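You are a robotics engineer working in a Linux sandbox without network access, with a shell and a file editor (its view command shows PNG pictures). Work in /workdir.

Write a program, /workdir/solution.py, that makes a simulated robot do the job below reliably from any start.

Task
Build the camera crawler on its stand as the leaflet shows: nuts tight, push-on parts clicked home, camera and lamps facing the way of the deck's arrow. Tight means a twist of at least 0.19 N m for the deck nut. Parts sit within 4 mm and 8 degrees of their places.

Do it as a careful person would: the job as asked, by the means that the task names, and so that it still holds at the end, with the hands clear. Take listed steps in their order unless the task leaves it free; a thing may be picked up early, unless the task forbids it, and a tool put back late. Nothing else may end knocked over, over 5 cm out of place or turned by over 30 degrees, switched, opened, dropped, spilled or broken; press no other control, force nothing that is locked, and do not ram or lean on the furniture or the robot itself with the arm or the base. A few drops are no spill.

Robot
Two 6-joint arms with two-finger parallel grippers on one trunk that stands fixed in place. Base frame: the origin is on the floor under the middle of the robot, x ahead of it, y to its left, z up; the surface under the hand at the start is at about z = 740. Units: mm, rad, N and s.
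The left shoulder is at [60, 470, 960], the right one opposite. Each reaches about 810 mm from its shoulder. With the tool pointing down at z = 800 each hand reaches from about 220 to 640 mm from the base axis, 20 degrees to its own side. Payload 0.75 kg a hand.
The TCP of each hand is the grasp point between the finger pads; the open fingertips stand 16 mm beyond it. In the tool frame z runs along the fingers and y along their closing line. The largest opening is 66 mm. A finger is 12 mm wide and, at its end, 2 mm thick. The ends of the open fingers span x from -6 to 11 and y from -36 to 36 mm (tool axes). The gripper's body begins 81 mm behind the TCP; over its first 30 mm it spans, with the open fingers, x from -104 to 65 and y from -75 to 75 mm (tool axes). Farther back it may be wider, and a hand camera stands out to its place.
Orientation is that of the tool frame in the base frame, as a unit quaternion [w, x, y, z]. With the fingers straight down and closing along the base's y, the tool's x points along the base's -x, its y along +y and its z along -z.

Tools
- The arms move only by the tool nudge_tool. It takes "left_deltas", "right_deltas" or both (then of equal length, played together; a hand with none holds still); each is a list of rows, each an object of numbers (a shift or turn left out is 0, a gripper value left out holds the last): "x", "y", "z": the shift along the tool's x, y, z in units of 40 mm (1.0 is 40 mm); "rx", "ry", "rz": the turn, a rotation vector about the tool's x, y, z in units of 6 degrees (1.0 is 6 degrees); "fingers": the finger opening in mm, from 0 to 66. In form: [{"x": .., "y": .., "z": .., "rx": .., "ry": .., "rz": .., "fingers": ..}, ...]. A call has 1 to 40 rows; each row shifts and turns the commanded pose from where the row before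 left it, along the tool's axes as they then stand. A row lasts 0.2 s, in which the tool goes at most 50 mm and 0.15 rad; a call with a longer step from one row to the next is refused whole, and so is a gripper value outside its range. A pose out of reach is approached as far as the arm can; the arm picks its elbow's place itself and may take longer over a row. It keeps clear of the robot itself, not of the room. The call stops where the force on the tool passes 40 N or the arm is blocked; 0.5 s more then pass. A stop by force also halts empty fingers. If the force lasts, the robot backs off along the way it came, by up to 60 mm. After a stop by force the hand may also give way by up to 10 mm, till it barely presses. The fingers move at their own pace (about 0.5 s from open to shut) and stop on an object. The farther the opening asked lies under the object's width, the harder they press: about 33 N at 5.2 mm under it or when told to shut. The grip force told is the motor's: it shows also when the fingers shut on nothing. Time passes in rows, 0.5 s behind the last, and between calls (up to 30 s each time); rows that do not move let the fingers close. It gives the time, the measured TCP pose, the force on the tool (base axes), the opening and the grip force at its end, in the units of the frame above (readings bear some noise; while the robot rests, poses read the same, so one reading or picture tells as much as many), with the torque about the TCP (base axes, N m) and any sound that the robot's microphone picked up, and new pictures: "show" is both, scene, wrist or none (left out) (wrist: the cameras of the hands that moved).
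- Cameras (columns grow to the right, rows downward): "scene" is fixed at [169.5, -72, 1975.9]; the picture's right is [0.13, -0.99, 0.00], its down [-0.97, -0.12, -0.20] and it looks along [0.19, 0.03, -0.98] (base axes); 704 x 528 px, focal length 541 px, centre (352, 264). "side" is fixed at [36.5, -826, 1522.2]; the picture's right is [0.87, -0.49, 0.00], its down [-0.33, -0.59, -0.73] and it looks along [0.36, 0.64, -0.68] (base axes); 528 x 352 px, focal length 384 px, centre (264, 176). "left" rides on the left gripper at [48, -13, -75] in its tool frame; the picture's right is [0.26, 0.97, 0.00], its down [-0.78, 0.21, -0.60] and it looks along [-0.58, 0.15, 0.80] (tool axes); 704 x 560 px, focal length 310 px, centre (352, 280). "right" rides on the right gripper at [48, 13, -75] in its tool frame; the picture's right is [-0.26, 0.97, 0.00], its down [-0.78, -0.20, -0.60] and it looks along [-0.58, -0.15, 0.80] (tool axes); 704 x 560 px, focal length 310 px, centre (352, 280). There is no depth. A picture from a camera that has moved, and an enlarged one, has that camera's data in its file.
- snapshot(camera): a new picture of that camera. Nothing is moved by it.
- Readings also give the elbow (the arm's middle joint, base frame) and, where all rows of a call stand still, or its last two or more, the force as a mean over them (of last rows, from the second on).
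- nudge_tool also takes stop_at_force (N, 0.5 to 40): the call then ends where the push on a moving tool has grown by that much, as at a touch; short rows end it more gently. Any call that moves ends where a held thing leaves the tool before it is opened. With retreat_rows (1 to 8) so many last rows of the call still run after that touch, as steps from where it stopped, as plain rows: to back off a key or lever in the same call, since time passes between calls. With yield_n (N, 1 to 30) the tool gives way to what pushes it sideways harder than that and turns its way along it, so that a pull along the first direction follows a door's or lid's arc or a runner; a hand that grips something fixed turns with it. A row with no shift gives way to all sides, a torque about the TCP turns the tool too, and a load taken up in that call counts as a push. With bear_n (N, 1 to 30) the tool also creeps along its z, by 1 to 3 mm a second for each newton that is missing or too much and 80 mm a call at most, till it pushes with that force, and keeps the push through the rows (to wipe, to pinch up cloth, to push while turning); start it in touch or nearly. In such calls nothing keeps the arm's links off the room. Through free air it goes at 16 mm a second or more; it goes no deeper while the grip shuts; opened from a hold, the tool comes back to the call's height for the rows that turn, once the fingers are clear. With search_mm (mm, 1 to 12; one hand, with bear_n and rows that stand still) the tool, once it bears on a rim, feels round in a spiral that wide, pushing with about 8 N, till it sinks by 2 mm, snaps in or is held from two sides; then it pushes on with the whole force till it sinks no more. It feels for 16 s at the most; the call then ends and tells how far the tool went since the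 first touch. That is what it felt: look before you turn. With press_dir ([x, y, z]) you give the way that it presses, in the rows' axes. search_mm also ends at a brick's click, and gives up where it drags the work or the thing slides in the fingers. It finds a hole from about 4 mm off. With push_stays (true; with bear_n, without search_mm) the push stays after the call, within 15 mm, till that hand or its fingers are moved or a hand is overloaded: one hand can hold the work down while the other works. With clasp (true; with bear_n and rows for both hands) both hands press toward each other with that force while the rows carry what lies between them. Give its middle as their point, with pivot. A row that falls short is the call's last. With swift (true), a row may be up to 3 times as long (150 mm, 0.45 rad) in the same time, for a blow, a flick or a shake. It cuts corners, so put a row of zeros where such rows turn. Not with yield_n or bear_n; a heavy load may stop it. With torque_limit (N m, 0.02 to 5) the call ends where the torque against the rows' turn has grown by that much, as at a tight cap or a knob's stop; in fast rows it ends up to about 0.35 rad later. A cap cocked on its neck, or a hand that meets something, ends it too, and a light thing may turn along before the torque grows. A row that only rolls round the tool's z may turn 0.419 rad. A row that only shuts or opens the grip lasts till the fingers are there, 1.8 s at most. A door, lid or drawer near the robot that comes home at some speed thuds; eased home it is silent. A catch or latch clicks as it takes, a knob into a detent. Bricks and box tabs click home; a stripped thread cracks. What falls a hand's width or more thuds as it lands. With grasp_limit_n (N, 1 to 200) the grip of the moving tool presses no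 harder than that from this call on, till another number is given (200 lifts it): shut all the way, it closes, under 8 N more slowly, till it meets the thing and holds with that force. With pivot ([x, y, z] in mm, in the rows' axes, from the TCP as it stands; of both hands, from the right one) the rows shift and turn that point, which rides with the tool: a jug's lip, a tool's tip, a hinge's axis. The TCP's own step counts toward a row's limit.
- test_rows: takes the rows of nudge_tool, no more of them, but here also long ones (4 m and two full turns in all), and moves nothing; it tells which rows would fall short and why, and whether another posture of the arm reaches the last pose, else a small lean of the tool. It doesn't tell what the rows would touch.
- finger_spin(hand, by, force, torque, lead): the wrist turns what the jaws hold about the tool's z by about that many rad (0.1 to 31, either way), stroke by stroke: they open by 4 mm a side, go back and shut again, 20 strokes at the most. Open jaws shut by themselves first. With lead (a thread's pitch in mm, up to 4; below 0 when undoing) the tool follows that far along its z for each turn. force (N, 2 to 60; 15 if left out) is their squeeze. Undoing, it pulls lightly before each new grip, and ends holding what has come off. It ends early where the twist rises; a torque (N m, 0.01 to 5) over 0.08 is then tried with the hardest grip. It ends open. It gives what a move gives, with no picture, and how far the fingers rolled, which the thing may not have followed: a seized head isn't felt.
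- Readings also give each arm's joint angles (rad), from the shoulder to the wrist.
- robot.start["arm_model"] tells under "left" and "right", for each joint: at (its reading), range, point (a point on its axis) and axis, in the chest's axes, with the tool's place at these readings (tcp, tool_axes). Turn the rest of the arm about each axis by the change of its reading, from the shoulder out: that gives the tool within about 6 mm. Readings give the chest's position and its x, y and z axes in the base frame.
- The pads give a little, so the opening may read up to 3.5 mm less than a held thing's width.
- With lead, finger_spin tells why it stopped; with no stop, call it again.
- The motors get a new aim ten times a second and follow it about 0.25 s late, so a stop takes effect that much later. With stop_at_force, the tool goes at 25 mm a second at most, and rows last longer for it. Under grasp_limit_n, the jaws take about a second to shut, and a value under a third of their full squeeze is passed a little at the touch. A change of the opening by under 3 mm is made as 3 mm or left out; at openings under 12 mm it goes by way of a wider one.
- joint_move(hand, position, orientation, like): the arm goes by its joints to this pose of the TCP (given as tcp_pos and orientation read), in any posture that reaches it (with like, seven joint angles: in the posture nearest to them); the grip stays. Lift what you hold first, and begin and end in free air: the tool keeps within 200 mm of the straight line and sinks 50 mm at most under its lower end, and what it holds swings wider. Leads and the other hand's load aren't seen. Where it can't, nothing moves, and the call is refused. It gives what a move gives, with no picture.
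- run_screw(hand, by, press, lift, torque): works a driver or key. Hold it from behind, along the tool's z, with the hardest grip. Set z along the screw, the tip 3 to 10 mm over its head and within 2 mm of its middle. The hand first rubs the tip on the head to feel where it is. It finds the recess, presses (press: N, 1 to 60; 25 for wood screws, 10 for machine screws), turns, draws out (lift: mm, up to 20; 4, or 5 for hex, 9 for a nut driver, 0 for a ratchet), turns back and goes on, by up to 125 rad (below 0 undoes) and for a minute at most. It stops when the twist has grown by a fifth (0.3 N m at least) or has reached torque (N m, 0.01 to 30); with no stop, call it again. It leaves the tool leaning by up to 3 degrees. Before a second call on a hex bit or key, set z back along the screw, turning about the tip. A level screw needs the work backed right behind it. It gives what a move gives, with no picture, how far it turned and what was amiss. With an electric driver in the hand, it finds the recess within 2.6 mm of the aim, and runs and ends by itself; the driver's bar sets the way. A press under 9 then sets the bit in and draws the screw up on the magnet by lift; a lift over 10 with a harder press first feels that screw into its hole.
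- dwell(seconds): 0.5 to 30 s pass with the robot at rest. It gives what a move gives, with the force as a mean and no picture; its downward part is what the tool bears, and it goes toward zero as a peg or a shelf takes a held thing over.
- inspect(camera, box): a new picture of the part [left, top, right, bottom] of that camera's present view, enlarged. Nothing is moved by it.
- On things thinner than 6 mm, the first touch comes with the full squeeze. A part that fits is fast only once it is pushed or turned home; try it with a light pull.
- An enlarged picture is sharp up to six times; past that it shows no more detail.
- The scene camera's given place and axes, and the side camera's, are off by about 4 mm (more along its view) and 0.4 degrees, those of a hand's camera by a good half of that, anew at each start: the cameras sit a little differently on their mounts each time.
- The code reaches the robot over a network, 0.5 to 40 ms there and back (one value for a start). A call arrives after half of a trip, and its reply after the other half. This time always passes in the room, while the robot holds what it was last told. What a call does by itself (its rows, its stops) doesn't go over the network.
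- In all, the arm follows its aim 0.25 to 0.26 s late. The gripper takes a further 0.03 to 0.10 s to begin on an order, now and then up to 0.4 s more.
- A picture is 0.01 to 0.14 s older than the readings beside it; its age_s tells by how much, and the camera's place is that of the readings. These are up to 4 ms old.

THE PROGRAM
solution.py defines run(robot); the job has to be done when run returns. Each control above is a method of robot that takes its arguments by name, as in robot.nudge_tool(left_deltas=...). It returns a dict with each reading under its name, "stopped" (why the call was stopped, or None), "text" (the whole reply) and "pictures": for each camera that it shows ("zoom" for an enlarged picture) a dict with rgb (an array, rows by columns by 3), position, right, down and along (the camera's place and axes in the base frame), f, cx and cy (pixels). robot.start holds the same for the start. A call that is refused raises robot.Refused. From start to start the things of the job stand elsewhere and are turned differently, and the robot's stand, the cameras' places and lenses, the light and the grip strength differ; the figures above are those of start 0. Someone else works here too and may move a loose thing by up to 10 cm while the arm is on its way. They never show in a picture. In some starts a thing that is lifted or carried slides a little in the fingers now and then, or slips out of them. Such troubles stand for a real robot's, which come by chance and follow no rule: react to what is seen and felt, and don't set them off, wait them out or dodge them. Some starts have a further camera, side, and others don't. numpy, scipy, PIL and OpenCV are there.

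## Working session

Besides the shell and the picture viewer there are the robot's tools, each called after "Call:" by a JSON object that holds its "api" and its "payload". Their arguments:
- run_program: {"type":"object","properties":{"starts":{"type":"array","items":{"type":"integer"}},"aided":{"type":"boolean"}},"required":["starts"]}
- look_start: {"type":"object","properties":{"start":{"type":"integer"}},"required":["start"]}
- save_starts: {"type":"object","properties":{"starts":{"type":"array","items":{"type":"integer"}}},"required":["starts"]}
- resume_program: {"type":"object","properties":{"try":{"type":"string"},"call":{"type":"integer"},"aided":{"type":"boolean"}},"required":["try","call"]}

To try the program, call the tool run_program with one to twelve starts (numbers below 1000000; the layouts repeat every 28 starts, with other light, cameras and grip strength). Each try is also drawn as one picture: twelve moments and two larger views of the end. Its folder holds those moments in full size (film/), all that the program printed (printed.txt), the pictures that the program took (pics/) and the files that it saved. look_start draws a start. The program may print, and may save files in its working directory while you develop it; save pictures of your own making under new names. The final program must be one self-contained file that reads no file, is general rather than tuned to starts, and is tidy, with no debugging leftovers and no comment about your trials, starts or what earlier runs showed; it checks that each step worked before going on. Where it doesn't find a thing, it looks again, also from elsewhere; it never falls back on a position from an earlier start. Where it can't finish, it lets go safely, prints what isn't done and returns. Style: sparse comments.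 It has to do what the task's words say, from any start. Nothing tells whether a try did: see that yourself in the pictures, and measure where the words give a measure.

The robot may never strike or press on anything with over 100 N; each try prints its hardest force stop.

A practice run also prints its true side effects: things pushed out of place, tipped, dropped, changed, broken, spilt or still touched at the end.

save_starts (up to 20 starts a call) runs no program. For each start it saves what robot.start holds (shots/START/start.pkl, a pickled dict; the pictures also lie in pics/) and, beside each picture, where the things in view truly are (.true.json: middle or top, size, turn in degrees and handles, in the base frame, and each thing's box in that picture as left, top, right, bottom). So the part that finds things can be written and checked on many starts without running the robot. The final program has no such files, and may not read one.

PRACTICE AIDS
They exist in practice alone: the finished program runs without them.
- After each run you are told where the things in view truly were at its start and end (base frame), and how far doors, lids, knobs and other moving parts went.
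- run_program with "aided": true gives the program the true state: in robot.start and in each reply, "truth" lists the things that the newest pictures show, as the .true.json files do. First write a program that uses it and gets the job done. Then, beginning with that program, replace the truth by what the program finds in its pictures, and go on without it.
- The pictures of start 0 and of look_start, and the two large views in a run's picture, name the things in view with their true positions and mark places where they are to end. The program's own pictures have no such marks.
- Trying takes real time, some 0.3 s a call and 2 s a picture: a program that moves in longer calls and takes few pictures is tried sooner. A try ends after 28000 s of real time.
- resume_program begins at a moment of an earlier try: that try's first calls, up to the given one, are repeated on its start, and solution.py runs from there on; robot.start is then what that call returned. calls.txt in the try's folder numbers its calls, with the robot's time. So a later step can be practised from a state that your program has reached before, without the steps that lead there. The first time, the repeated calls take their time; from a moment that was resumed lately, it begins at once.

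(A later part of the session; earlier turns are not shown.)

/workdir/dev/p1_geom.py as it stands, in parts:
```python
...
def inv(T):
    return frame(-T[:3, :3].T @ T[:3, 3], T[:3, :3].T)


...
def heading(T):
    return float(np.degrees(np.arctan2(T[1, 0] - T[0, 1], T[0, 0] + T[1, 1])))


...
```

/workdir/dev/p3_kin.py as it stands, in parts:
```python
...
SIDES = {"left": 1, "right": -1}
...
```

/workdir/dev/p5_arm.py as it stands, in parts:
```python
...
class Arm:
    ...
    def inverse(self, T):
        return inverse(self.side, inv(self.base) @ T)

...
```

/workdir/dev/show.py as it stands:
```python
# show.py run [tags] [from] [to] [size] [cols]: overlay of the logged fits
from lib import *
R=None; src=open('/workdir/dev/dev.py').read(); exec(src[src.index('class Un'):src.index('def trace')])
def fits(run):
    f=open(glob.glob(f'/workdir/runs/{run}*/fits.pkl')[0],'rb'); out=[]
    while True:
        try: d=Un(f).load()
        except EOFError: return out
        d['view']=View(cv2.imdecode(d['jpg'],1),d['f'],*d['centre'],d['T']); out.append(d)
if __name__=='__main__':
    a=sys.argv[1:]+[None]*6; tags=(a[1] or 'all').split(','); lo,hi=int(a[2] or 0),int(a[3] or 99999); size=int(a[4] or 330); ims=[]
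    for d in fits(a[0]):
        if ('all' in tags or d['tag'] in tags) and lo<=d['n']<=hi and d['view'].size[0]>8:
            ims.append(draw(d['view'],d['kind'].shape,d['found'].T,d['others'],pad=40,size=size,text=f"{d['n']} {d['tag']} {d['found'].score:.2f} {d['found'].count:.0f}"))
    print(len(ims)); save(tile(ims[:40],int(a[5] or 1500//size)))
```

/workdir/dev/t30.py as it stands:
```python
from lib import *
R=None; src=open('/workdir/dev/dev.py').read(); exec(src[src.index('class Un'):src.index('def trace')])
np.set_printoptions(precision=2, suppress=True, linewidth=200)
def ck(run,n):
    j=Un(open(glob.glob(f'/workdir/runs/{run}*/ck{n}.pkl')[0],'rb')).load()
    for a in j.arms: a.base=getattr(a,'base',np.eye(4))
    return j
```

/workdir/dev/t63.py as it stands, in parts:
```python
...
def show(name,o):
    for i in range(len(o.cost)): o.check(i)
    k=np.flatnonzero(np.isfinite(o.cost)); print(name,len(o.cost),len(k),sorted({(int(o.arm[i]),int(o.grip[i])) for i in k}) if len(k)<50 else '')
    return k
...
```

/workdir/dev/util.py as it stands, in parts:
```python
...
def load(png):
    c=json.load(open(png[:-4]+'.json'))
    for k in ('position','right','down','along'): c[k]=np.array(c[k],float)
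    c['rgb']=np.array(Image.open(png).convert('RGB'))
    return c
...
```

View /workdir/pics/m.png

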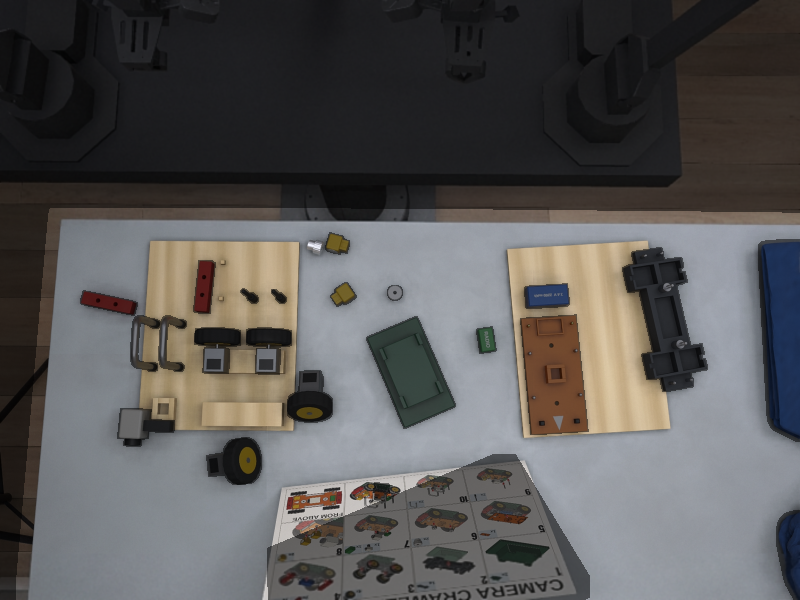

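```bash
cd /workdir/dev; cat p3_kin.py; python3 - <<'E'
from t30 import *
import pickle
d=pickle.load(open('/workdir/shots/0/start.pkl','rb'))
for s in SIDES: print(s,[j['range'] for j in d['arm_model'][s]['joints']] if isinstance(d['arm_model'][s],dict) and 'joints' in d['arm_model'][s] else d['arm_model'][s])
for s in range(28):
    th=pickle.load(open(f'/tmp/found{s}.pkl','rb')); T=th[0][1]; print(s,T[:2,3].round(),round(heading(T)),end=' | ')
E
grep -n "^\[12\(4[6-9]\|5[0-9]\|6[0-9]\|7[0-9]\|8[0-9]\|9[0-9]\)\]" ../runs/046_start1034/log.txt | cut -c1-200 | grep -v "stays\|survey"| head -40
```

```text
# ---------------------------------------------------------------- kinematics

SIDES = {"left": 1, "right": -1}
UPPER, ELBOW_BEND, FOREARM, HAND = 305.85, 0.19595, 300.0, 199.7
LOWEST = np.array([-3.05, -1.81, 0.035, -3.05, -1.83, -3.05])
HIGHEST = np.array([3.05, 1.22, 3.1, 3.05, 2.19, 3.05])


def shoulder(side):
    return np.array([60.0, 470.0 * SIDES[side], 960.0])


def chain(side, q):
    """The tool's pose and each joint's point and axis; all joints count as the right arm's do."""
    R1 = rot(EZ * q[0])
    elbow = shoulder(side) + R1 @ rot(EY * (q[1] + ELBOW_BEND))[:, 2] * UPPER
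    R3 = R1 @ rot(EY * (q[1] + q[2]))
    wrist = elbow + R3[:, 2] * FOREARM
    R5 = R3 @ rot(EZ * q[3]) @ rot(EY * q[4])
    points = np.array([shoulder(side), shoulder(side), elbow, wrist, wrist, wrist])
    axes = np.array([EZ, R1[:, 1], R1[:, 1], R3[:, 2], R5[:, 1], R5[:, 2]])
    return frame(wrist + R5[:, 2] * HAND, R5 @ rot(EZ * q[5])), points, axes


def forward(side, q):
    return chain(side, q)[0]


def jacobian(side, q):
    T, points, axes = chain(side, q)
    return np.c_[np.cross(axes, T[:3, 3] - points), axes].T


def inverse(side, T):
    """Joint angles, elbow up and wrist bent down, for one pose or a stack of them; nan out of reach."""
    w = T[..., :3, 3] - HAND * T[..., :3, 2] - shoulder(side)
    flat, d = np.hypot(w[..., 0], w[..., 1]), np.linalg.norm(w, axis=-1)
    c = (d ** 2 - UPPER ** 2 - FOREARM ** 2) / (2 * UPPER * FOREARM)
    bend = np.arccos(np.where(np.abs(c) < 1, c, np.nan))
    q0 = np.arctan2(w[..., 1], w[..., 0])
    q1 = np.arctan2(flat, w[..., 2]) - np.arctan2(FOREARM * np.sin(bend), UPPER + FOREARM * np.cos(bend)) - ELBOW_BEND
    q2 = bend + ELBOW_BEND
    s0, c0, s, c = np.sin(q0), np.cos(q0), np.sin(q1 + q2), np.cos(q1 + q2)
    back = np.stack([np.stack(r, -1) for r in ((c0 * c, s0 * c, -s), (-s0, c0, 0 * s), (c0 * s, s0 * s, c))], -2)
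    W = back @ T[..., :3, :3]
    return np.stack([q0, q1, q2, np.arctan2(W[..., 1, 2], W[..., 0, 2]), np.arccos(np.clip(W[..., 2, 2], -1, 1)),
                     np.arctan2(W[..., 2, 1], -W[..., 2, 0])], -1)


def row_between(A, B):
    step = inv(A) @ B
    return dict(zip(("x", "y", "z", "rx", "ry", "rz"), map(float, np.r_[step[:3, 3] / 40, rotvec(step) / (6 * DEG)])))
left {'at': [1.08821, 0.51295, 0.0, 0.86062, 0.00105, 1.79298, 1.08263], 'range': [[-3.05433, 3.05433], [-1.81514, 1.22173], [0.0, 0.0], [0.03491, 3.10669], [-3.05433, 3.05433], [-1.8326, 2.19911], [-3.05433, 3.05433]], 'point': [[60.0, 470.0, -48.1], [60.0, 470.0, 0.0], [60.0, 470.0, 0.0], [152.4, 293.6, 232.2], [243.4, 119.9, 271.4], [289.0, 33.1, 291.0], [287.7, 35.3, 186.3]], 'axis': [[0.0, 0.0, -1.0], [0.8858, 0.4641, 0.0], [0.0, 0.0, 0.0], [0.8858, 0.4641, 0.0], [-0.4551, 0.8686, -0.196], [0.8859, 0.464, -0.001], [0.0124, -0.0216, 0.9997]], 'slides': [False, False, False, False, False, False, False], 'tcp': [286.6, 37.4, 91.3], 'tool_axes': [[-0.9999, 0.0048, 0.0117], [0.005, 0.9998, 0.0215], [-0.0116, 0.0215, -0.9997]]}
right {'at': [0.69063, 0.05986, 0.0, 1.3919, 0.00157, 1.70868, 0.68644], 'range': [[-3.05433, 3.05433], [-1.81514, 1.22173], [0.0, 0.0], [0.03491, 3.10669], [-3.05433, 3.05433], [-1.8326, 2.19911], [-3.05433, 3.05433]], 'point': [[60.0, -470.0, -48.0], [60.0, -470.0, 0.0], [60.0, -470.0, 0.0], [119.6, -420.7, 295.9], [272.7, -294.2, 319.7], [349.3, -231.0, 331.6], [347.6, -232.1, 226.8]], 'axis': [[0.0, 0.0, 1.0], [-0.637, 0.7708, 0.0], [0.0, 0.0, 0.0], [-0.637, 0.7708, 0.0], [0.7654, 0.6325, 0.1188], [-0.6372, 0.7707, 0.0016], [-0.0155, -0.0107, -0.9998]], 'slides': [False, False, False, False, False, False, False], 'tcp': [346.2, -233.1, 131.8], 'tool_axes': [[-0.9999, -0.0035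, 0.0148], [-0.0037, 0.9999, -0.0107], [-0.0147, -0.0107, -0.9998]]}
0 [666.  -8.] 9 | 1 [659.  -2.] 0 | 2 [724. 101.] 1 | 3 [671.  54.] 2 | 4 [703.  70.] -4 | 5 [742.  -5.] 4 | 6 [721.  -1.] 1 | 7 [704.  -5.] -1 | 8 [741.  89.] 4 | 9 [700. 158.] 3 | 10 [720. 117.] 6 | 11 [700. 339.] -1 | 12 [688.  56.] -5 | 13 [690.  72.] 9 | 14 [712. 233.] 7 | 15 [732.  32.] 10 | 16 [707.  66.] 0 | 17 [648. 151.] -2 | 18 [660. 178.] 2 | 19 [721. 116.] 2 | 20 [740.  31.] 5 | 21 [726. 146.] 7 | 22 [710. -10.] 3 | 23 [777. 132.] 4 | 24 [702. 173.] 2 | 25 [702. 127.] 7 | 26 [691. 134.] 0 | 27 [736.  97.] 12 | 748:[1246] say anchor [-0.3  2.7 -7.1  0.1 -0.  -0. ] [ 11. -50.  53.  -1. -38.  -3.]
749:[1248] fit held roll bar 0.77 75 [ 0.1 -0.   0.1  0.  -0.   0. ] at [ 518.9 -306.2  773.2] 
754:[1267] fit base deck 0.39 311 [ 0.  -0.2  0.5  0.  -0.   0. ] at [413.4  98.3 830.3] 
755:[1268] fit seated bumper 0.61 150 [-1.3 -1.   0.8  1.3  0.2  1.3]
756:[1269] truth [('stand', 410.0, 99.0, -124.0, 0, [740.0, 796.0]), ('chassis', 410.0, 98.0, -124.0, 0, [786.0, 847.0]), ('bumper', 347.0, 4.0, 56.0, 0, [796.0, 816.0])] model [349.3   5.2 806.4] 55
757:[1269] CHECKPOINT 17 clock 2282.4 real 1460 cpu 228
758:[1272] fit base deck 0.48 255 [ 0.2  0.6 -0.2 -0.   0.  -0.1] at [413.6  98.8 829.6] 
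759:[1273] fit seated bumper 0.61 150 [-0.2  1.5  0.7  1.5 -0.1  0.3]
760:[1274] truth [('stand', 410.0, 99.0, -124.0, 0, [740.0, 796.0]), ('chassis', 410.0, 98.0, -124.0, 0, [786.0, 847.0]), ('bumper', 473.0, 191.0, 57.0, 0, [796.0, 816.0])] model [477.7 191.8 805.7] 5
761:[1274] CHECKPOINT 17 clock 2291.2 real 1465 cpu 229
762:[1277] fit look roll bar 0.56 77 [ -2.9 -18.1   0.5  -1.3   1.6  -0.5] at [ 515.4 -325.4  749.2] 
763:[1279] fit look roll bar 0.57 77 [ 0.9 -0.5 -0.2  3.1  0.1 -0.1] at [ 516.3 -325.9  749. ] 
764:[1285] pinch 0.00 10 [ 0.3  0.2  2.   0.3 -0.1  0. ]
765:[1285] TROUBLE the grip missed @ ['advance', 'fit_next', 'take', 'pinch'] 
770:[1299] fit look roll bar 0.46 109 [ 3.9  0.6  0.1 -0.3 -0.1 -0.8] at [ 521.9 -246.6  749.1] 
```

```bash
cd /workdir/dev; cat > t73.py <<'E'
from t30 import *
import show
b=ck('046_start1034',1223)
for d in show.fits('046_start1034'):
    if d['n'] in (1236,1245,1248):
        a=b.arms[1]; hand=d['view'].T@inv(a.mount); print(d['n'],hand[:3,3],hand[:3,2],a.inverse(hand)-a.offsets)
print(b.arms[1].offsets,b.arms[1].bias)
E
python3 t73.py; grep -h "out of reach" ../runs/0[34]*/log.txt | grep TEXT | sed 's/.*(row [0-9]*: //' | cut -c1-60 | sort | uniq -c | sort -rn | head -20
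```

```text
1236 [ 522.89 -308.84  898.91] [-0.5  -0.   -0.87] [ 0.28  1.02  0.54  0.15  2.11 -2.82]
1245 [ 494.9  -320.78 1073.34] [-0.3   0.1  -0.95] [ 0.26  0.65  0.59  0.2   2.19 -2.74]
1248 [ 518.33 -306.29  874.39] [-0.49 -0.   -0.87] [ 0.29  0.98  0.69  0.14  1.98 -2.83]
[ 0.   -0.   -0.    0.   -0.02 -0.01] [ 0.01 -0.04  0.02 -0.   -0.02  0.  ]
      2 the arm can't take that pose from this posture; short by 0.0
      2 joint 5 at its end (1 is at the shoulder); short by 7.0 mm a
      2 joint 5 at its end (1 is at the shoulder); short by 12.0 mm 
      1 the arm would meet the other arm; short by 3.0 mm and 0.017 
      1 joint 5 at its end (1 is at the shoulder); short by 6.0 mm a
      1 joint 5 at its end (1 is at the shoulder); short by 11.0 mm 
      1 joint 5 at its end (1 is at the shoulder); short by 10.0 mm 
      1 joint 2 at its end (1 is at the shoulder); short by 0.0 mm a
```

```bash
cd /workdir/dev; wc -l p*.py; cat p5_arm.py
```

```text
   222 p1_geom.py
   291 p2_vision.py
    54 p3_kin.py
   184 p4_parts.py
   294 p5_arm.py
   386 p6_find.py
   552 p7_plan.py
   887 p8_job.py
   142 pm.py
  3012 total


# ---------------------------------------------------------------- the arms

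FRICTION = np.array([4.5, 13.5, 6.0, 3.0, 1.8, 5.0]) / 1000
STIFFNESS = np.array([75, 265, 200, 55, 100, 12]) * 1000.0
SLIP = np.array([1.6, 2.7, 3.0, 1.2, 1.8, 1.6]) / 1000
JOINT_SETS = np.array(list(itertools.product((0, 1), repeat=6)))
WIDEST = 66.0
BLADES = Shape([hull([(x, side * (33 + y), z) for xs, ys, z in (((-1.4, 8.8), (0, 0.8), 16.5), ((-20.4, 18.7), (5.3, 26), -36))
                      for x in xs for y in ys], BLACK) for side in BOTH], 1.0)
BLADES.edges = BLADES.edges[BLADES.edges[:, 2] > -25]


class Trouble(Exception):
    """A step did not go as planned."""


class Missing(Trouble):
    """A thing was looked for everywhere, in vain."""


@lru_cache
def finger_shape(opening):
    """What the fingers hide from their camera."""
    solids, y = [], opening / 2
    for s in BOTH:
        levels = (((-2.4, 9.8), (-0.5, 1.8), 17.5), ((-27, 23), (6, 29), -52))
        solids += [hull([(x, s * (y + t), z) for xs, ts, z in levels for x in xs for t in ts], FINGER),
                   rod((22, s * (y + 5), -48), (22, s * (y + 24), -48), 10.5, FINGER),
                   box((-24, 24), (s * (y + 6), s * (y + 28)), (-82, -52), FINGER)]
    return Shape(solids, 50)


def zoom_box(view, points):
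    """The smallest box of the picture's own shape that holds the points, as far as the picture does."""
    uv = np.clip(view.pixels(points), 0, view.size)
    half = view.size * np.clip((np.ptp(uv, axis=0) / view.size).max(), 1 / 6, 1) / 2
    middle = np.clip((uv.min(0) + uv.max(0)) / 2, half, view.size - half)
    return [float(x) for x in np.r_[middle - half, middle + half]]


class Arm:
    """Moves one arm in true joint angles, which are the readings plus offsets; base is how far it stands off its place."""

    def __init__(self, robot, side):
        self.robot, self.side = robot, side
        self.lens = View.of(robot.start["pictures"][side])
        self.offsets, self.base, self.drift, self.gains = np.zeros(6), np.eye(4), np.zeros(3), np.ones(3)
        self.load = self.hold = self.pick = self.plainness = self.snapped = None
        self.read(robot.start)
        self.mount = self.told_mount = frame((47.63, -12.65 * SIDES[side], -75), self.pose[:3, :3].T @ self.lens.T[:3, :3])
        self.drift = (self.lens.T @ inv(self.mount))[:3, 3] - self.pose[:3, 3]
        self.read(robot.start)
        self.aim = self.joints.copy()
        self.way, self.bias, self.sag = np.zeros((3, 6))
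        self.opening, self.adrift = WIDEST, False

    def read(self, reply):
        w, x, y, z = reply[self.side + "_orientation"]
        told = frame(reply[self.side + "_tcp_pos"] + self.drift, Rotation.from_quat([x, y, z, w]).as_matrix())
        joints = inverse(self.side, told)
        if np.isnan(joints).any():
            joints = np.delete(reply[self.side + "_joint angles"], 2) * np.where([1, 0, 0, 1, 0, 1], -SIDES[self.side], 1)
        self.joints, self.width, self.reply = joints, reply[self.side + "_grip_width"], reply
        self.force = np.array(reply[self.side + "_ft_force"])  #D
        self.snapped = self.snapped or "snap" in reply["text"].partition("heard:")[2].partition("\n")[0]

    @property
    def q(self):
        return self.joints + self.offsets

    @property
    def pose(self):
        return self.forward(self.q)

    @property
    def holding(self):
        return self.width > self.load.kind.widths[self.pick.grip] - 6

    @property
    def swing(self):
        """How far the load is turned in the fingers from the grip that was meant."""
        return norm(rotvec(self.hold @ self.load.kind.grips[self.pick.grip]))

    @property
    def slide(self):
        """How far the load has slid in the fingers from the grip that was meant."""
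        return norm(apply(self.hold @ self.load.kind.grips[self.pick.grip], PAD) - PAD)

    def forward(self, q):
        return self.base @ forward(self.side, q)

    def inverse(self, T):
        return inverse(self.side, inv(self.base) @ T)

    def solve(self, T):
        """Joint angles for the pose, or for one a little nearer where it needs the arm's full stretch."""
        inward = unit(shoulder(self.side) - apply(T, -HAND * EZ))
        for mm in range(25):
            q = self.inverse(frame(mm * inward) @ T)
            if q[2] - self.offsets[2] - ELBOW_BEND > 0.16:
                if abs(q[5] - self.q[5]) > 5 and abs(q[5]) > 3:
                    q[5] -= 2 * np.pi * np.sign(q[5])
                return q
        raise Trouble("a pose is out of reach")

    def rows_to(self, aim):
        aim = np.clip(aim, LOWEST, HIGHEST)
        for n in itertools.count(max(1, int(np.abs(aim - self.aim).max() / 0.14))):
            poses = [forward(self.side, q) for q in np.linspace(self.aim, aim, n + 1)]
            steps = np.array([gap(a, b) for a, b in zip(poses, poses[1:])])
            if np.linalg.norm(steps[:, :3], axis=1).max() < 42 and np.linalg.norm(steps[:, 3:], axis=1).max() < 0.14:
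                self.aim = aim
                return [row_between(a, b) for a, b in zip(poses, poses[1:])]

    def send(self, rows, moving=True, **options):
        while rows:
            self.read(self.robot.nudge_tool(**{self.side + "_deltas": rows[:40]}, **options))
            trace("nudge", self, len(rows), options)  #D
            rows = rows[40:]
            if self.reply["stopped"] or "out of reach" in self.reply["text"] or "search_mm" in options:
                self.aim, self.bias, self.adrift = self.joints + self.sag, self.sag, True
                if not options and moving:
                    raise Trouble(f"the {self.side} arm was stopped: {self.reply['stopped'] or 'out of reach'}")
                break

    def give(self, force, tip):
        """How far the joints give when the tip, a point in the tool's frame, pushes with that force."""
        return jacobian(self.side, self.q).T @ np.r_[force, np.cross(self.pose[:3, :3] @ tip, force)] / STIFFNESS

    def push(self, force, tip):
        ahead = self.give(-force * EZ, tip)
        self.send(self.rows_to(self.joints + self.bias + ahead + np.clip(ahead, -FRICTION, FRICTION)) + [{}] * 4)

    def press(self, most, tip, lowest):
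        """Push down ever harder, till something snaps, the force is the most allowed or the tip has sunk to that height."""
        force, level = 5, apply(self.pose, tip)[2]
        for _ in range(16):
            self.push(force, tip)
            before, level = level, apply(self.pose, tip)[2]
            trace("say", "push", force, level - lowest, self.force, self.width)  #D
            if self.snapped or level < lowest or (force == most and before - level < 1):
                break
            force = min(force + 4 * (before - level < 1.5), most)
        self.follow([self.q], free=False)

    def feel(self, force, search):
        """Feel round for a way down."""
        self.send([{}] * 5, bear_n=force, search_mm=search, press_dir=(-forward(self.side, self.aim)[2, :3]).tolist())

    def roll(self, by, **options):
        """Turn only the last joint; gives the twist against it."""
        self.send(self.rows_to(self.aim + by * np.eye(6)[5]) + [{}] * 3, **options)
        return -float(self.reply[self.side + "_wrist_torque"] @ self.pose[:3, 2])

    def anchor(self):
        """In free air, make the robot's commanded pose the one that is reckoned with here."""
        if self.adrift:
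            aim, like = self.joints + self.sag, self.reply[self.side + "_joint angles"]
            T = forward(self.side, aim)
            x, y, z, w = Rotation.from_matrix(T[:3, :3]).as_quat().tolist()
            before = self.pose  #D
            self.read(self.robot.joint_move(hand=self.side, position=(T[:3, 3] - self.drift).tolist(),
                                            orientation=[w, x, y, z], like=list(like)))
            trace("say", "anchor", mmdeg(gap(before, self.pose)), (self.sag * 1e3).round())  #D
            self.aim, self.bias, self.adrift = aim, self.sag, False

    def follow(self, path, free=True, opening=None):
        """Go through these joint angles, aiming ahead of each joint's friction; then ease off."""
        rows, last = [], self.q
        for q in path:
            way = np.sign(q - last) * (np.abs(q - last) > 1e-4)
            self.way = np.where(way != 0, way, self.way)
            rows += self.rows_to(q - self.offsets + self.bias + way * FRICTION)
            last = q
        rows += [{}, {}] + self.rows_to(q - self.offsets + self.bias)
        if opening is not None and opening != self.opening:
            self.opening = rows[0]["fingers"] = float(opening)
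        self.send(rows)
        if free:
            self.bias = self.bias + 0.5 * (q - self.q)

    def line(self, T, **options):
        """Go straight to the pose."""
        start = self.pose
        step = gap(start, T)
        n = 1 + int(max(norm(step[:3]) / 25, norm(step[3:]) / 0.1))
        self.follow([self.solve(moved(start, step * (i + 1) / n)) for i in range(n)], **options)

    def miss(self, T):
        step = gap(self.pose, T)
        return max(norm(step[:3]), 60 * norm(step[3:]))

    def trim(self, T, tip=PAD, upward=0.3):
        """Make a small move toward the pose with only those joints that are worth moving; tells whether any were.
        What counts is the place of the tip, a point in the tool's frame, and its height only by that share."""
        lever = np.eye(6)
        lever[:3, 3:] = -skew(self.pose[:3, :3] @ tip)
        weights = np.array([[1], [1], [upward], [50], [50], [50]]) * lever
        J, miss = weights @ jacobian(self.side, self.q), weights @ gap(self.pose, T)
        steps = np.linalg.pinv(J * JOINT_SETS[:, None], 1e-6) @ miss * JOINT_SETS
        slips = np.linalg.norm(J, axis=0) * SLIP * JOINT_SETS * np.where(steps * self.way > 0, 0.5, 1)
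        step = steps[np.argmin(((steps @ J.T - miss) ** 2 + slips ** 2).sum(1))]
        if step.any():
            self.follow([self.q + step / 2, self.q + step])
        return bool(step.any())

    def reach(self, T, within=0.7, tries=4, tip=PAD, upward=0.3):
        """Go straight to the pose and correct what is left."""
        if self.miss(T) > 6:
            self.line(T)
        for _ in range(tries):
            off = (apply(T, tip) - apply(self.pose, tip)) * (1, 1, upward)
            trace("reach", off, gap(self.pose, T))  #D
            if max(norm(off), 40 * norm(gap(self.pose, T)[3:])) < within or not self.trim(T, tip, upward):
                break

    def grip(self, opening):
        self.opening = float(opening)
        self.send([{"fingers": self.opening}], moving=False)

    def camera(self, joints=None):
        return self.forward((self.joints if joints is None else joints) + self.offsets) @ self.mount

    def picture(self, points=None):
        """A view from the hand, enlarged round the points, and the joint readings that go with it."""
        if points is None:
            picture = self.robot.snapshot(camera=self.side)["pictures"][self.side]
        else:
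            whole = View(self.lens.rgb, self.lens.f, *self.lens.centre, self.camera())
            picture = self.robot.inspect(camera=self.side, box=zoom_box(whole, points))["pictures"]["zoom"]
        view = View.of(picture, self.gains)
        joints = inverse(self.side, view.T @ inv(self.told_mount))
        view.joints = self.joints if np.isnan(joints).any() else joints
        view.T = self.camera(view.joints)
        view.hand = view.T @ inv(self.mount)
        view.hidden = [(finger_shape(round(self.width)), view.hand)]
        return view

    def find_fingers(self, views):
        """Set the camera's mount by the open fingers in its views."""
        views = [View(v.rgb, v.f, *v.centre, self.told_mount) for v in views]
        prior = spread(2, 0.25)
        starts = [seek(v, BLADES, np.eye(4), prior, (), 5, depths=(-2.5, 0, 2.5)) for v in views[:3]]
        found = fit(views, BLADES, np.eye(4), prior, spans=(4, 2), start=max(starts, key=lambda f: f.score).T)
        trace("fingers", self.side, found.score, gap(np.eye(4), found.T))  #D
        if found.score > 0.3:
            self.mount = inv(found.T) @ self.told_mount


Sighting = namedtuple("Sighting", "arm view thing seen info")


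def sighting(arm, view, thing, found, prior):
    """What a fit tells of the thing's pose before the camera, apart from the prior and with the slop of the arm."""
    back = np.kron(np.eye(2), view.T[:3, :3].T)
    doubt = np.linalg.inv(found.info - 0.9 * prior) + np.linalg.inv(spread(*((0.5, 0.15) if arm else (1.0, 0.5))))
    return Sighting(arm, view, thing, inv(view.T) @ found.T, np.linalg.cholesky(np.linalg.inv(back @ doubt @ back.T)).T)


def calibrate(arms, sightings, flat):
    """Solve for each arm's joint offsets, camera mount and base, the scene camera's error and the poses of the things seen."""
    things = list(dict.fromkeys(s.thing for s in sightings))
    sizes = np.array([[0.03] * 6, [0.3] * 3 + [0.3 * DEG] * 3, [5, 5, 1.2, 0.007, 0.007, 0.001]] * 2 + [[4, 4, 7, 0.007, 0.007, 0.007]] +
                     [[20, 20, 0.2, 0.001, 0.001, 0.2] if t in flat else [20, 20, 10, 0.2, 0.2, 0.2] for t in things])
    pivots = {arm: frame(shoulder(arm.side)) for arm in arms}

    def unpack(x):
        x = x.reshape(-1, 6) * sizes
        models = {arm: (offsets, moved(shift(z=10), mount) @ shift(z=-10) @ arm.mount, moved(pivots[arm], base) @ inv(pivots[arm]))
                  for arm, (offsets, mount, base) in zip(arms, np.split(x[:6], 2))}
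        return models, moved(np.eye(4), x[6]), {t: moved(t.T, step) for t, step in zip(things, x[7:])}

    def misses(x):
        models, scene, poses = unpack(x)
        eyes = {}
        for s in sightings:
            if s.view not in eyes:
                offsets, mount, base = models.get(s.arm, [None] * 3)
                eyes[s.view] = inv(base @ forward(s.arm.side, s.view.joints + offsets) @ mount if s.arm else s.view.T @ scene)
        now = np.array([eyes[s.view] @ poses[s.thing] for s in sightings])
        turns = Rotation.from_matrix(now[:, :3, :3] @ seen[:, :3, :3].transpose(0, 2, 1)).as_rotvec()
        return np.r_[np.einsum("nij,nj->ni", infos, np.c_[(now - seen)[:, :3, 3], turns]).ravel(), x]

    seen, infos = np.array([s.seen for s in sightings]), np.array([s.info for s in sightings])
    result = least_squares(misses, np.zeros(sizes.size), loss="soft_l1", f_scale=1.5, max_nfev=25, ftol=1e-4)
    models, scene, poses = unpack(result.x)
    trace("calibrate", np.abs(result.fun[:6 * len(sightings)]).reshape(-1, 6).max(1), (result.x.reshape(-1, 6) * sizes)[:7] * 1e3)  #D
    for arm in arms:
        arm.offsets, arm.mount, arm.base = models[arm]
    for thing in things:
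        thing.T = poses[thing]
    return scene
```

```bash
cd /workdir/dev; cat p3_kin.py; cat p4_parts.py
```

```text
# ---------------------------------------------------------------- kinematics

SIDES = {"left": 1, "right": -1}
UPPER, ELBOW_BEND, FOREARM, HAND = 305.85, 0.19595, 300.0, 199.7
LOWEST = np.array([-3.05, -1.81, 0.035, -3.05, -1.83, -3.05])
HIGHEST = np.array([3.05, 1.22, 3.1, 3.05, 2.19, 3.05])


def shoulder(side):
    return np.array([60.0, 470.0 * SIDES[side], 960.0])


def chain(side, q):
    """The tool's pose and each joint's point and axis; all joints count as the right arm's do."""
    R1 = rot(EZ * q[0])
    elbow = shoulder(side) + R1 @ rot(EY * (q[1] + ELBOW_BEND))[:, 2] * UPPER
    R3 = R1 @ rot(EY * (q[1] + q[2]))
    wrist = elbow + R3[:, 2] * FOREARM
    R5 = R3 @ rot(EZ * q[3]) @ rot(EY * q[4])
    points = np.array([shoulder(side), shoulder(side), elbow, wrist, wrist, wrist])
    axes = np.array([EZ, R1[:, 1], R1[:, 1], R3[:, 2], R5[:, 1], R5[:, 2]])
    return frame(wrist + R5[:, 2] * HAND, R5 @ rot(EZ * q[5])), points, axes


def forward(side, q):
    return chain(side, q)[0]


def jacobian(side, q):
    T, points, axes = chain(side, q)
    return np.c_[np.cross(axes, T[:3, 3] - points), axes].T


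def inverse(side, T):
    """Joint angles, elbow up and wrist bent down, for one pose or a stack of them; nan out of reach."""
    w = T[..., :3, 3] - HAND * T[..., :3, 2] - shoulder(side)
    flat, d = np.hypot(w[..., 0], w[..., 1]), np.linalg.norm(w, axis=-1)
    c = (d ** 2 - UPPER ** 2 - FOREARM ** 2) / (2 * UPPER * FOREARM)
    bend = np.arccos(np.where(np.abs(c) < 1, c, np.nan))
    q0 = np.arctan2(w[..., 1], w[..., 0])
    q1 = np.arctan2(flat, w[..., 2]) - np.arctan2(FOREARM * np.sin(bend), UPPER + FOREARM * np.cos(bend)) - ELBOW_BEND
    q2 = bend + ELBOW_BEND
    s0, c0, s, c = np.sin(q0), np.cos(q0), np.sin(q1 + q2), np.cos(q1 + q2)
    back = np.stack([np.stack(r, -1) for r in ((c0 * c, s0 * c, -s), (-s0, c0, 0 * s), (c0 * s, s0 * s, c))], -2)
    W = back @ T[..., :3, :3]
    return np.stack([q0, q1, q2, np.arctan2(W[..., 1, 2], W[..., 0, 2]), np.arccos(np.clip(W[..., 2, 2], -1, 1)),
                     np.arctan2(W[..., 2, 1], -W[..., 2, 0])], -1)


def row_between(A, B):
    step = inv(A) @ B
    return dict(zip(("x", "y", "z", "rx", "ry", "rz"), map(float, np.r_[step[:3, 3] / 40, rotvec(step) / (6 * DEG)])))


# ---------------------------------------------------------------- the kit

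BOTH = (-1, 1)
PAD = np.array([3.6, 0.0, 9.0])
TIP = np.array([3.6, 0.0, 16.5])


def pin(x, y, zs, radius, tip):
    return [rod((x, y, zs[0]), (x, y, zs[1] - 1.5), radius, METAL, False), peg(x, y, (zs[1] - 0.9, zs[1]), tip, METAL)]


def bevelled(x, y, z, bevel, paint):
    return hull([(i * (x - b), j * (y - b), k * (z - bevel + b)) for i, j, k in itertools.product(BOTH, repeat=3)
                 for b in (0, bevel)], paint)


def stand_solids():
    solids = [box((-85, 85), (-48, 48), (0, 12), MOSS, 2), box((-55, 55), (-36, 36), (12, 46), MOSS)]
    for i, j in itertools.product(BOTH, BOTH):
        levels = ((46, 55, 28.8), (52.4, 55, 28.8), (56, 53.5, 31))
        solids.append(hull([(i * x, j * y, z) for z, end, face in levels for x in (34, end) for y in (face, 36)], MOSS))
    return solids


def chassis_solids():
    solids, wall = [box((-35.7, 35.7), (-18.2, 18.2), (0, 14), SLATE)], (0, 26)
    for i in BOTH:
        solids += [box((-35.7, 35.7), (i * 18.2, i * 28), wall, SLATE), box((i * 35.7, i * 56), (-28, 28), wall, SLATE),
                   box((i * 56, i * 60.4), (-49.5, 49.5), wall, SLATE), box((i * 95.6, i * 100), (-49.5, 49.5), wall, SLATE),
                   box((i * 60.4, i * 95.6), (-4.4, 4.4), wall, SLATE), box((i * 100, i * 125), (-26, 26), (0, 10), SLATE),
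                   peg(i * 50, 0, (26, 43.8), 7.4, METAL), *pin(i * 50, 0, (43.8, 61.3), 3, 1.9)]
        for j in BOTH:
            side = (j * 45.6, j * 49.5)
            solids += [box((i * 60.4, i * 95.6), (j * 4.4, j * 45.6), (0, 10), SLATE),
                       box((i * 60.4, i * 73.4), side, wall, SLATE), box((i * 82.6, i * 95.6), side, wall, SLATE),
                       box((i * 73.4, i * 82.6), side, (0, 17.2), SLATE), *pin(i * 113, j * 16, (10, 25.5), 2.9, 2)]
    return solids


def deck_solids():
    solids = [box((-100, 100), (-48, 48), (0, 4), ORANGE), *walls(0, 0, (9.4, 9.4), 5.9, (4, 22), ORANGE),
              *walls(-83, 0, (12.4, 20.4), 2.4, (4, 10), ORANGE),
              hull([(x, y, z) for x, y in ((72, 9.4), (72, -9.4), (97.3, 0)) for z in (3, 4.1)], WHITE)]
    for i in BOTH:
        solids += [peg(i * 50, 0, (3.5, 4.05), 3.7, BLACK), *pin(-86, i * 38, (4, 15.4), 2.4, 1.2),
                   *pin(38, i * 40, (4, 15.1), 2.9, 1.5), *pin(-38, i * 40, (4, 15.1), 2.9, 1.5),
                   hull([(82 + a * h, i * 30 + b * h, z) for h, z in ((3.7, 4), (3.7, 13.7), (2.6, 15))
                         for a in BOTH for b in BOTH], BLACK)]
    return solids


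def bar_solids():
    half = [(38, 0, 14)] + [(21 + 17 * np.cos(a), 0, 75 + 17 * np.sin(a)) for a in np.linspace(0, np.pi / 2, 4)]
    path = half + [(-x, y, z) for x, y, z in half[::-1]]
    return [peg(i * 38, 0, (0, 14), 6.9, BLACK) for i in BOTH] + [rod(a, b, 5, METAL, False) for a, b in zip(path, path[1:])]


def rack_solids():
    return [box((-168, 168), (-134.5, 134.5), (0, 9), WOOD), *walls(132, -88, (9.5, 9.5), 9, (9, 24), WOOD),
            *(box((x, x + 40), (-22, 118), (9, 31), WOOD) for x in (30, 120)),
            *(box((x - 3.6, x + 3.6), (-3.6, 3.6), (9, 19), WOOD) for x in (-62, -128)),
            *(peg(x, y, (9, 20), 2, WOOD) for x, y in ((-62, 108.5), (-62, 58.5), *itertools.product((-15.5, 60.5), (-68, -114))))]


def leans(centre, axis, width, cost=0.0, pad=PAD, most=180):
    """Tool poses that pinch at centre along axis, up to most degrees from above, each with its width and its cost."""
    R = np.c_[np.cross(axis, np.roll(axis, 1)), axis, np.roll(axis, 1)]
    poses = [frame(centre, R) @ turn(EY, degrees) @ turn(EZ, roll) @ shift(*-pad)
             for degrees in range(0, 360, 15) for roll in (0, 180)]
    return [(T, width, cost) for T in poses if angle(T[:3, 2], -EZ) < most + 1]


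def spins(step):
    return [turn(EZ, degrees) for degrees in range(0, 360, step)]


class Kind:
    """A kind of thing. It looks the same in its twin poses and can lie with each of its rests pointing up;
    lays are the rests that it may be put down in."""

    def __init__(self, name, solids, count=1, key=None, twins=spins(360), rests=(EZ,), lays=(0,), grips=(), pitch=2.0):
        self.name, self.count, self.key, self.twins = name, count, key, np.array(twins)
        self.shape = Shape(solids, pitch)
        self.rests = [self.resting(unit(up)) for up in rests]
        self.lays = [self.rests[i] for i in lays]
        self.grips, self.widths, self.grip_costs = (np.array([grip[i] for grip in grips]) for i in range(3))

    def resting(self, up):
        T = frame(R=align(up, EZ) if up[2] > -0.999 else rot(EX * np.pi))
        return shift(*-apply(T, self.shape.middle)[:2], -apply(T, self.shape.skin)[:, 2].min()) @ T

    def twin_near(self, T, guess):
        return min(T @ self.twins, key=lambda S: norm(gap(S, guess) * (1, 1, 1, 50, 50, 50)))


def propped(x, z, degrees):
    return np.array([x, np.tan(degrees * DEG), z])


SIX_WAYS = (EZ, EY, -EY, EX, -EX, -EZ)
LEAFLET = Kind("leaflet", [hull([(x + t, y, z) for x, z in ((0, 3), (149, 260)) for y in (-210, 210) for t in (0, 3)], WHITE)],
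               key=WHITE, pitch=6)
RACK = Kind("parts rack", rack_solids(), key=WOOD, pitch=4)
BOARD = Kind("board", [box((-167, 167), (-128, 128), (0, 9), WOOD),
                       *(box((x - 5, x + 5), (-106, -22), (9, 18), WOOD) for x in (-8, 132))], key=WOOD, pitch=4)
STAND = Kind("stand", stand_solids(), key=MOSS, twins=spins(180),
             grips=[g for j in BOTH for z, cost in ((54.4, 0), (56, 0.5))
                    for g in leans((44, j * 32.4, z), EY, 7.2, cost, most=45) + leans((44.5, j * 32.4, z), EX, 21, cost + 1, most=45)])
CHASSIS = Kind("chassis", chassis_solids(), key=SLATE, twins=spins(180), grips=leans((0, 0, 14), EY, 56))
DECK = Kind("deck", deck_solids(), key=ORANGE, grips=leans((0, 0, 15), EY, 30.6) + leans((0, 0, 15), EX, 30.6))
WHEEL = Kind("wheel unit", [box((-17, 17), (-20, 20), (-13.5, 15.2), METAL), box((-12.2, 12.2), (-16.8, 1.9), (14.6, 15.4), BLACK),
                            rod((0, 29.4, 0), (0, 51.3, 0), 37, BLACK), rod((0, 29.2, 0), (0, 52.2, 0), 22, YELLOW),
                            rod((0, 20, 0), (0, 29.4, 0), 2, METAL)], 4, BLACK,
             rests=(propped(0, 1, 25.6), EZ, propped(1, 0, 22.5), propped(-1, 0, 22.5), propped(0, -1, 23.8), -EY, EY), lays=(0, 2, 3, 5),
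             grips=leans((0, 2, 10), EX, 34, most=60) + leans((0, 0, 12.5), EX, 34, 0.4, most=45) + leans((0, -2, 0), EX, 34, 0.3)
             + leans((0, -2, 1), EZ, 29.5, 0.3)
             + [(turn(EY, a) @ T, *rest) for a in range(0, 360, 30) for T, *rest in leans((0, 41, 31), EY, 24, 3, most=15)])
BATTERY = Kind("battery", [bevelled(35, 17.5, 13.5, 1.5, BLUE)], key=BLUE, twins=spins(180),
               rests=(EZ, EY, -EZ, EX), lays=(0, 1, 3),
               grips=leans((0, 0, 8.5), EY, 35, most=60) + leans((0, 0, 0), EY, 35, 0.3) + leans((0, 0, 0), EZ, 27, 0.3)
               + leans((22, 0, 0), EY, 35, 1))
RECEIVER = Kind("receiver", [bevelled(12, 20, 12, 1.4, GREEN)], key=GREEN, twins=spins(180),
                rests=(EZ, EX, -EZ, EY), lays=(0, 1),
                grips=leans((0, 0, 4), EY, 40, most=75) + leans((0, 0, 2), EX, 24) + leans((0, 0, 0), EY, 40, 0.3))
BUMPER = Kind("bumper", [box((-11, 11), (-45, 45), (0, 20), RED, 1.5), *(peg(0, j * 16, (-0.05, 20.05), 3.6, BLACK) for j in BOTH)],
              2, RED, twins=spins(180) + [shift(z=20) @ turn(axis, 180) for axis in (EX, EY)], rests=(EZ, EX, EY), lays=(0, 1, 2),
              grips=leans((0, 0, 21.5), EX, 22, most=45) + leans((0, 0, 11), EX, 22) + leans((0, 0, 10), EZ, 20)
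              + leans((0, 34, 10), EZ, 20, 1) + leans((0, 34, 10), EX, 22, 1))
CAMERA = Kind("mast camera", [box((-9, 9), (-9, 9), (0, 46), BLACK), box((-26, 22), (-20, 20), (46, 82), WHITE, 3.5),
                              rod((22, 0, 64), (34, 0, 64), 13, BLACK)], key=BLACK, rests=SIX_WAYS, lays=(1, 2, 3, 5),
              grips=leans((0, 0, 64), EY, 40) + leans((4, 0, 64), EX, 60, 0.7) + leans((-18, 0, 64), EZ, 36, 1)
              + [g for axis in (EX, EY) for g in leans((0, 0, 32), axis, 18, 1.5) + leans((0, 0, 18), axis, 18, 2.5)])
LAMP = Kind("lamp", [*walls(0, 0, (4.5, 4.5), 4.5, (0, 12), YELLOW), box((-13.7, 13.7), (-11.7, 11.7), (12, 36), YELLOW, 2),
                     rod((13, 0, 24), (14.7, 0, 24), 9, METAL)], 2, YELLOW, rests=SIX_WAYS, lays=(0, 1, 2, 3),
            grips=leans((0, 0, 24), EY, 24) + leans((0.5, 0, 24), EX, 29) + leans((0, 0, 18), EZ, 36, 1.5))
NUT = Kind("deck nut", [peg(0, 0, (0, 10.5), 9, METAL), peg(0, 0, (10.5, 25), 12.25, METAL), peg(0, 0, (-0.05, 25.05), 3.3, BLACK)],
           2, twins=spins(15), rests=(EZ, EX, -EZ), lays=(0, 1),
           grips=leans((0, 0, 18), EY, 24.6, pad=PAD * EZ) + leans((0, 0, 26), EY, 24.6, 1.5, most=45)
           + leans((0, 0, 23.5), EY, 24.6, 3, PAD + 5 * EZ, 60), pitch=1.5)
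ANTENNA = Kind("antenna", [peg(0, 0, (0, 28), 6.5, BLACK), peg(0, 0, (28, 87.3), 3.4, BLACK)], 2, BLACK, twins=spins(15),
               rests=(EZ, EX), lays=(0, 1), grips=leans((0, 0, 20), EY, 13) + leans((0, 0, 20), EY, 13, 4, PAD + 6 * EZ))
BAR = Kind("roll bar", bar_solids(), 2, BLACK, twins=spins(180), rests=(EZ, EY - 0.022 * EZ), lays=(0, 1),
           grips=leans((0, 0, 92), EY, 10, pad=PAD - EZ) + leans((38, 0, 50), EX, 10, 3) + leans((38, 0, 50), EX, 10, 4, PAD + 6.5 * EZ))
FIXTURES = (LEAFLET, RACK, BOARD)
KINDS = (*FIXTURES, STAND, DECK, CHASSIS, BATTERY, RECEIVER, BUMPER, WHEEL, LAMP, CAMERA, BAR, ANTENNA, NUT)
RACK_PLACES = {WHEEL: [shift(x, y, 47) @ turn(EZ, 90) for x in (50, 140) for y in (5.5, 93.5)],
               BAR: [shift(22.5, y, 9) for y in (-68, -114)],
               ANTENNA: [shift(-62, y, 9) for y in (108.5, 58.5)]}


def tips(centre, opening, *axes):
    """Tool poses with the fingertips, so far apart along one of the axes, on a part's top."""
    return opening, np.array([T for axis in axes for T, *_ in leans(centre, axis, opening, pad=TIP, most=45)])


PRESSES = {CHASSIS: tips((0, 0, 26), 44, EY), WHEEL: tips((0, 2, 15.2), 18, EX, EY), BATTERY: tips((0, 0, 13.5), 20, EX, EY),
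           BUMPER: tips((0, 0, 20), 50, EY), DECK: tips((0, 0, 4), 56, EX, EY), NUT: tips((0, 0, 25), 13, EY),
           RECEIVER: tips((0, 0, 12), 12, EX, EY), CAMERA: tips((0, 0, 82), 14, EX, EY), LAMP: tips((0, 0, 36), 5, EX, EY),
           ANTENNA: tips((0, 0, 88.8), 0, EY), BAR: tips((0, 0, 97), 26, EX)}


def mark(normal, level, inside, beside, lookalikes):
    """A label, lens or hole on one face: points in it and beside it, and the poses that only it tells apart."""
    u, v = np.roll(normal, 1), np.roll(normal, 2)
    return Mark(normal, *(np.array([normal * level + a * u + b * v for a, b in p]) for p in (inside, beside)), lookalikes)


def grid(us, vs):
    return list(itertools.product(us, vs))


Mark = namedtuple("Mark", "normal inside beside lookalikes")
MARKS = {
    WHEEL: mark(EZ, 15.3, grid((-7, 0, 7), (-12, -7, -2)), grid((-8, 0, 8), (7, 11, 15)), [turn(EY, a) for a in (90, 180, 270)]),
    LAMP: mark(EX, 14.5, grid((-4, 0, 4), (20, 24, 28)), grid((-9.3, 9.3), (14.7, 33.3)), spins(90)[1:]),
    BUMPER: mark(EZ, 20, grid((-1, 1), (-17, -15, 15, 17)), grid((-3, 3), (-28, 0, 28)),
                 [shift(z=10) @ turn(EY, 90) @ shift(z=-10)]),
    BATTERY: mark(EZ, 13.5, grid(range(-24, 25, 2), (-1.5, 0, 1.5)), grid(range(-24, 25, 8), (-9, 9)), [turn(EX, 180)]),
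    RECEIVER: mark(EZ, 12, grid((-1.5, 0, 1.5), range(-13, 14)), grid((-7.5, 7.5), range(-12, 13, 6)),
                   [turn(EY, a) for a in (90, 180, 270)]),
    NUT: mark(EZ, 25, grid((-1, 1), (-1, 1)), grid((-5, 5), (-5, 5)), []),
}
```

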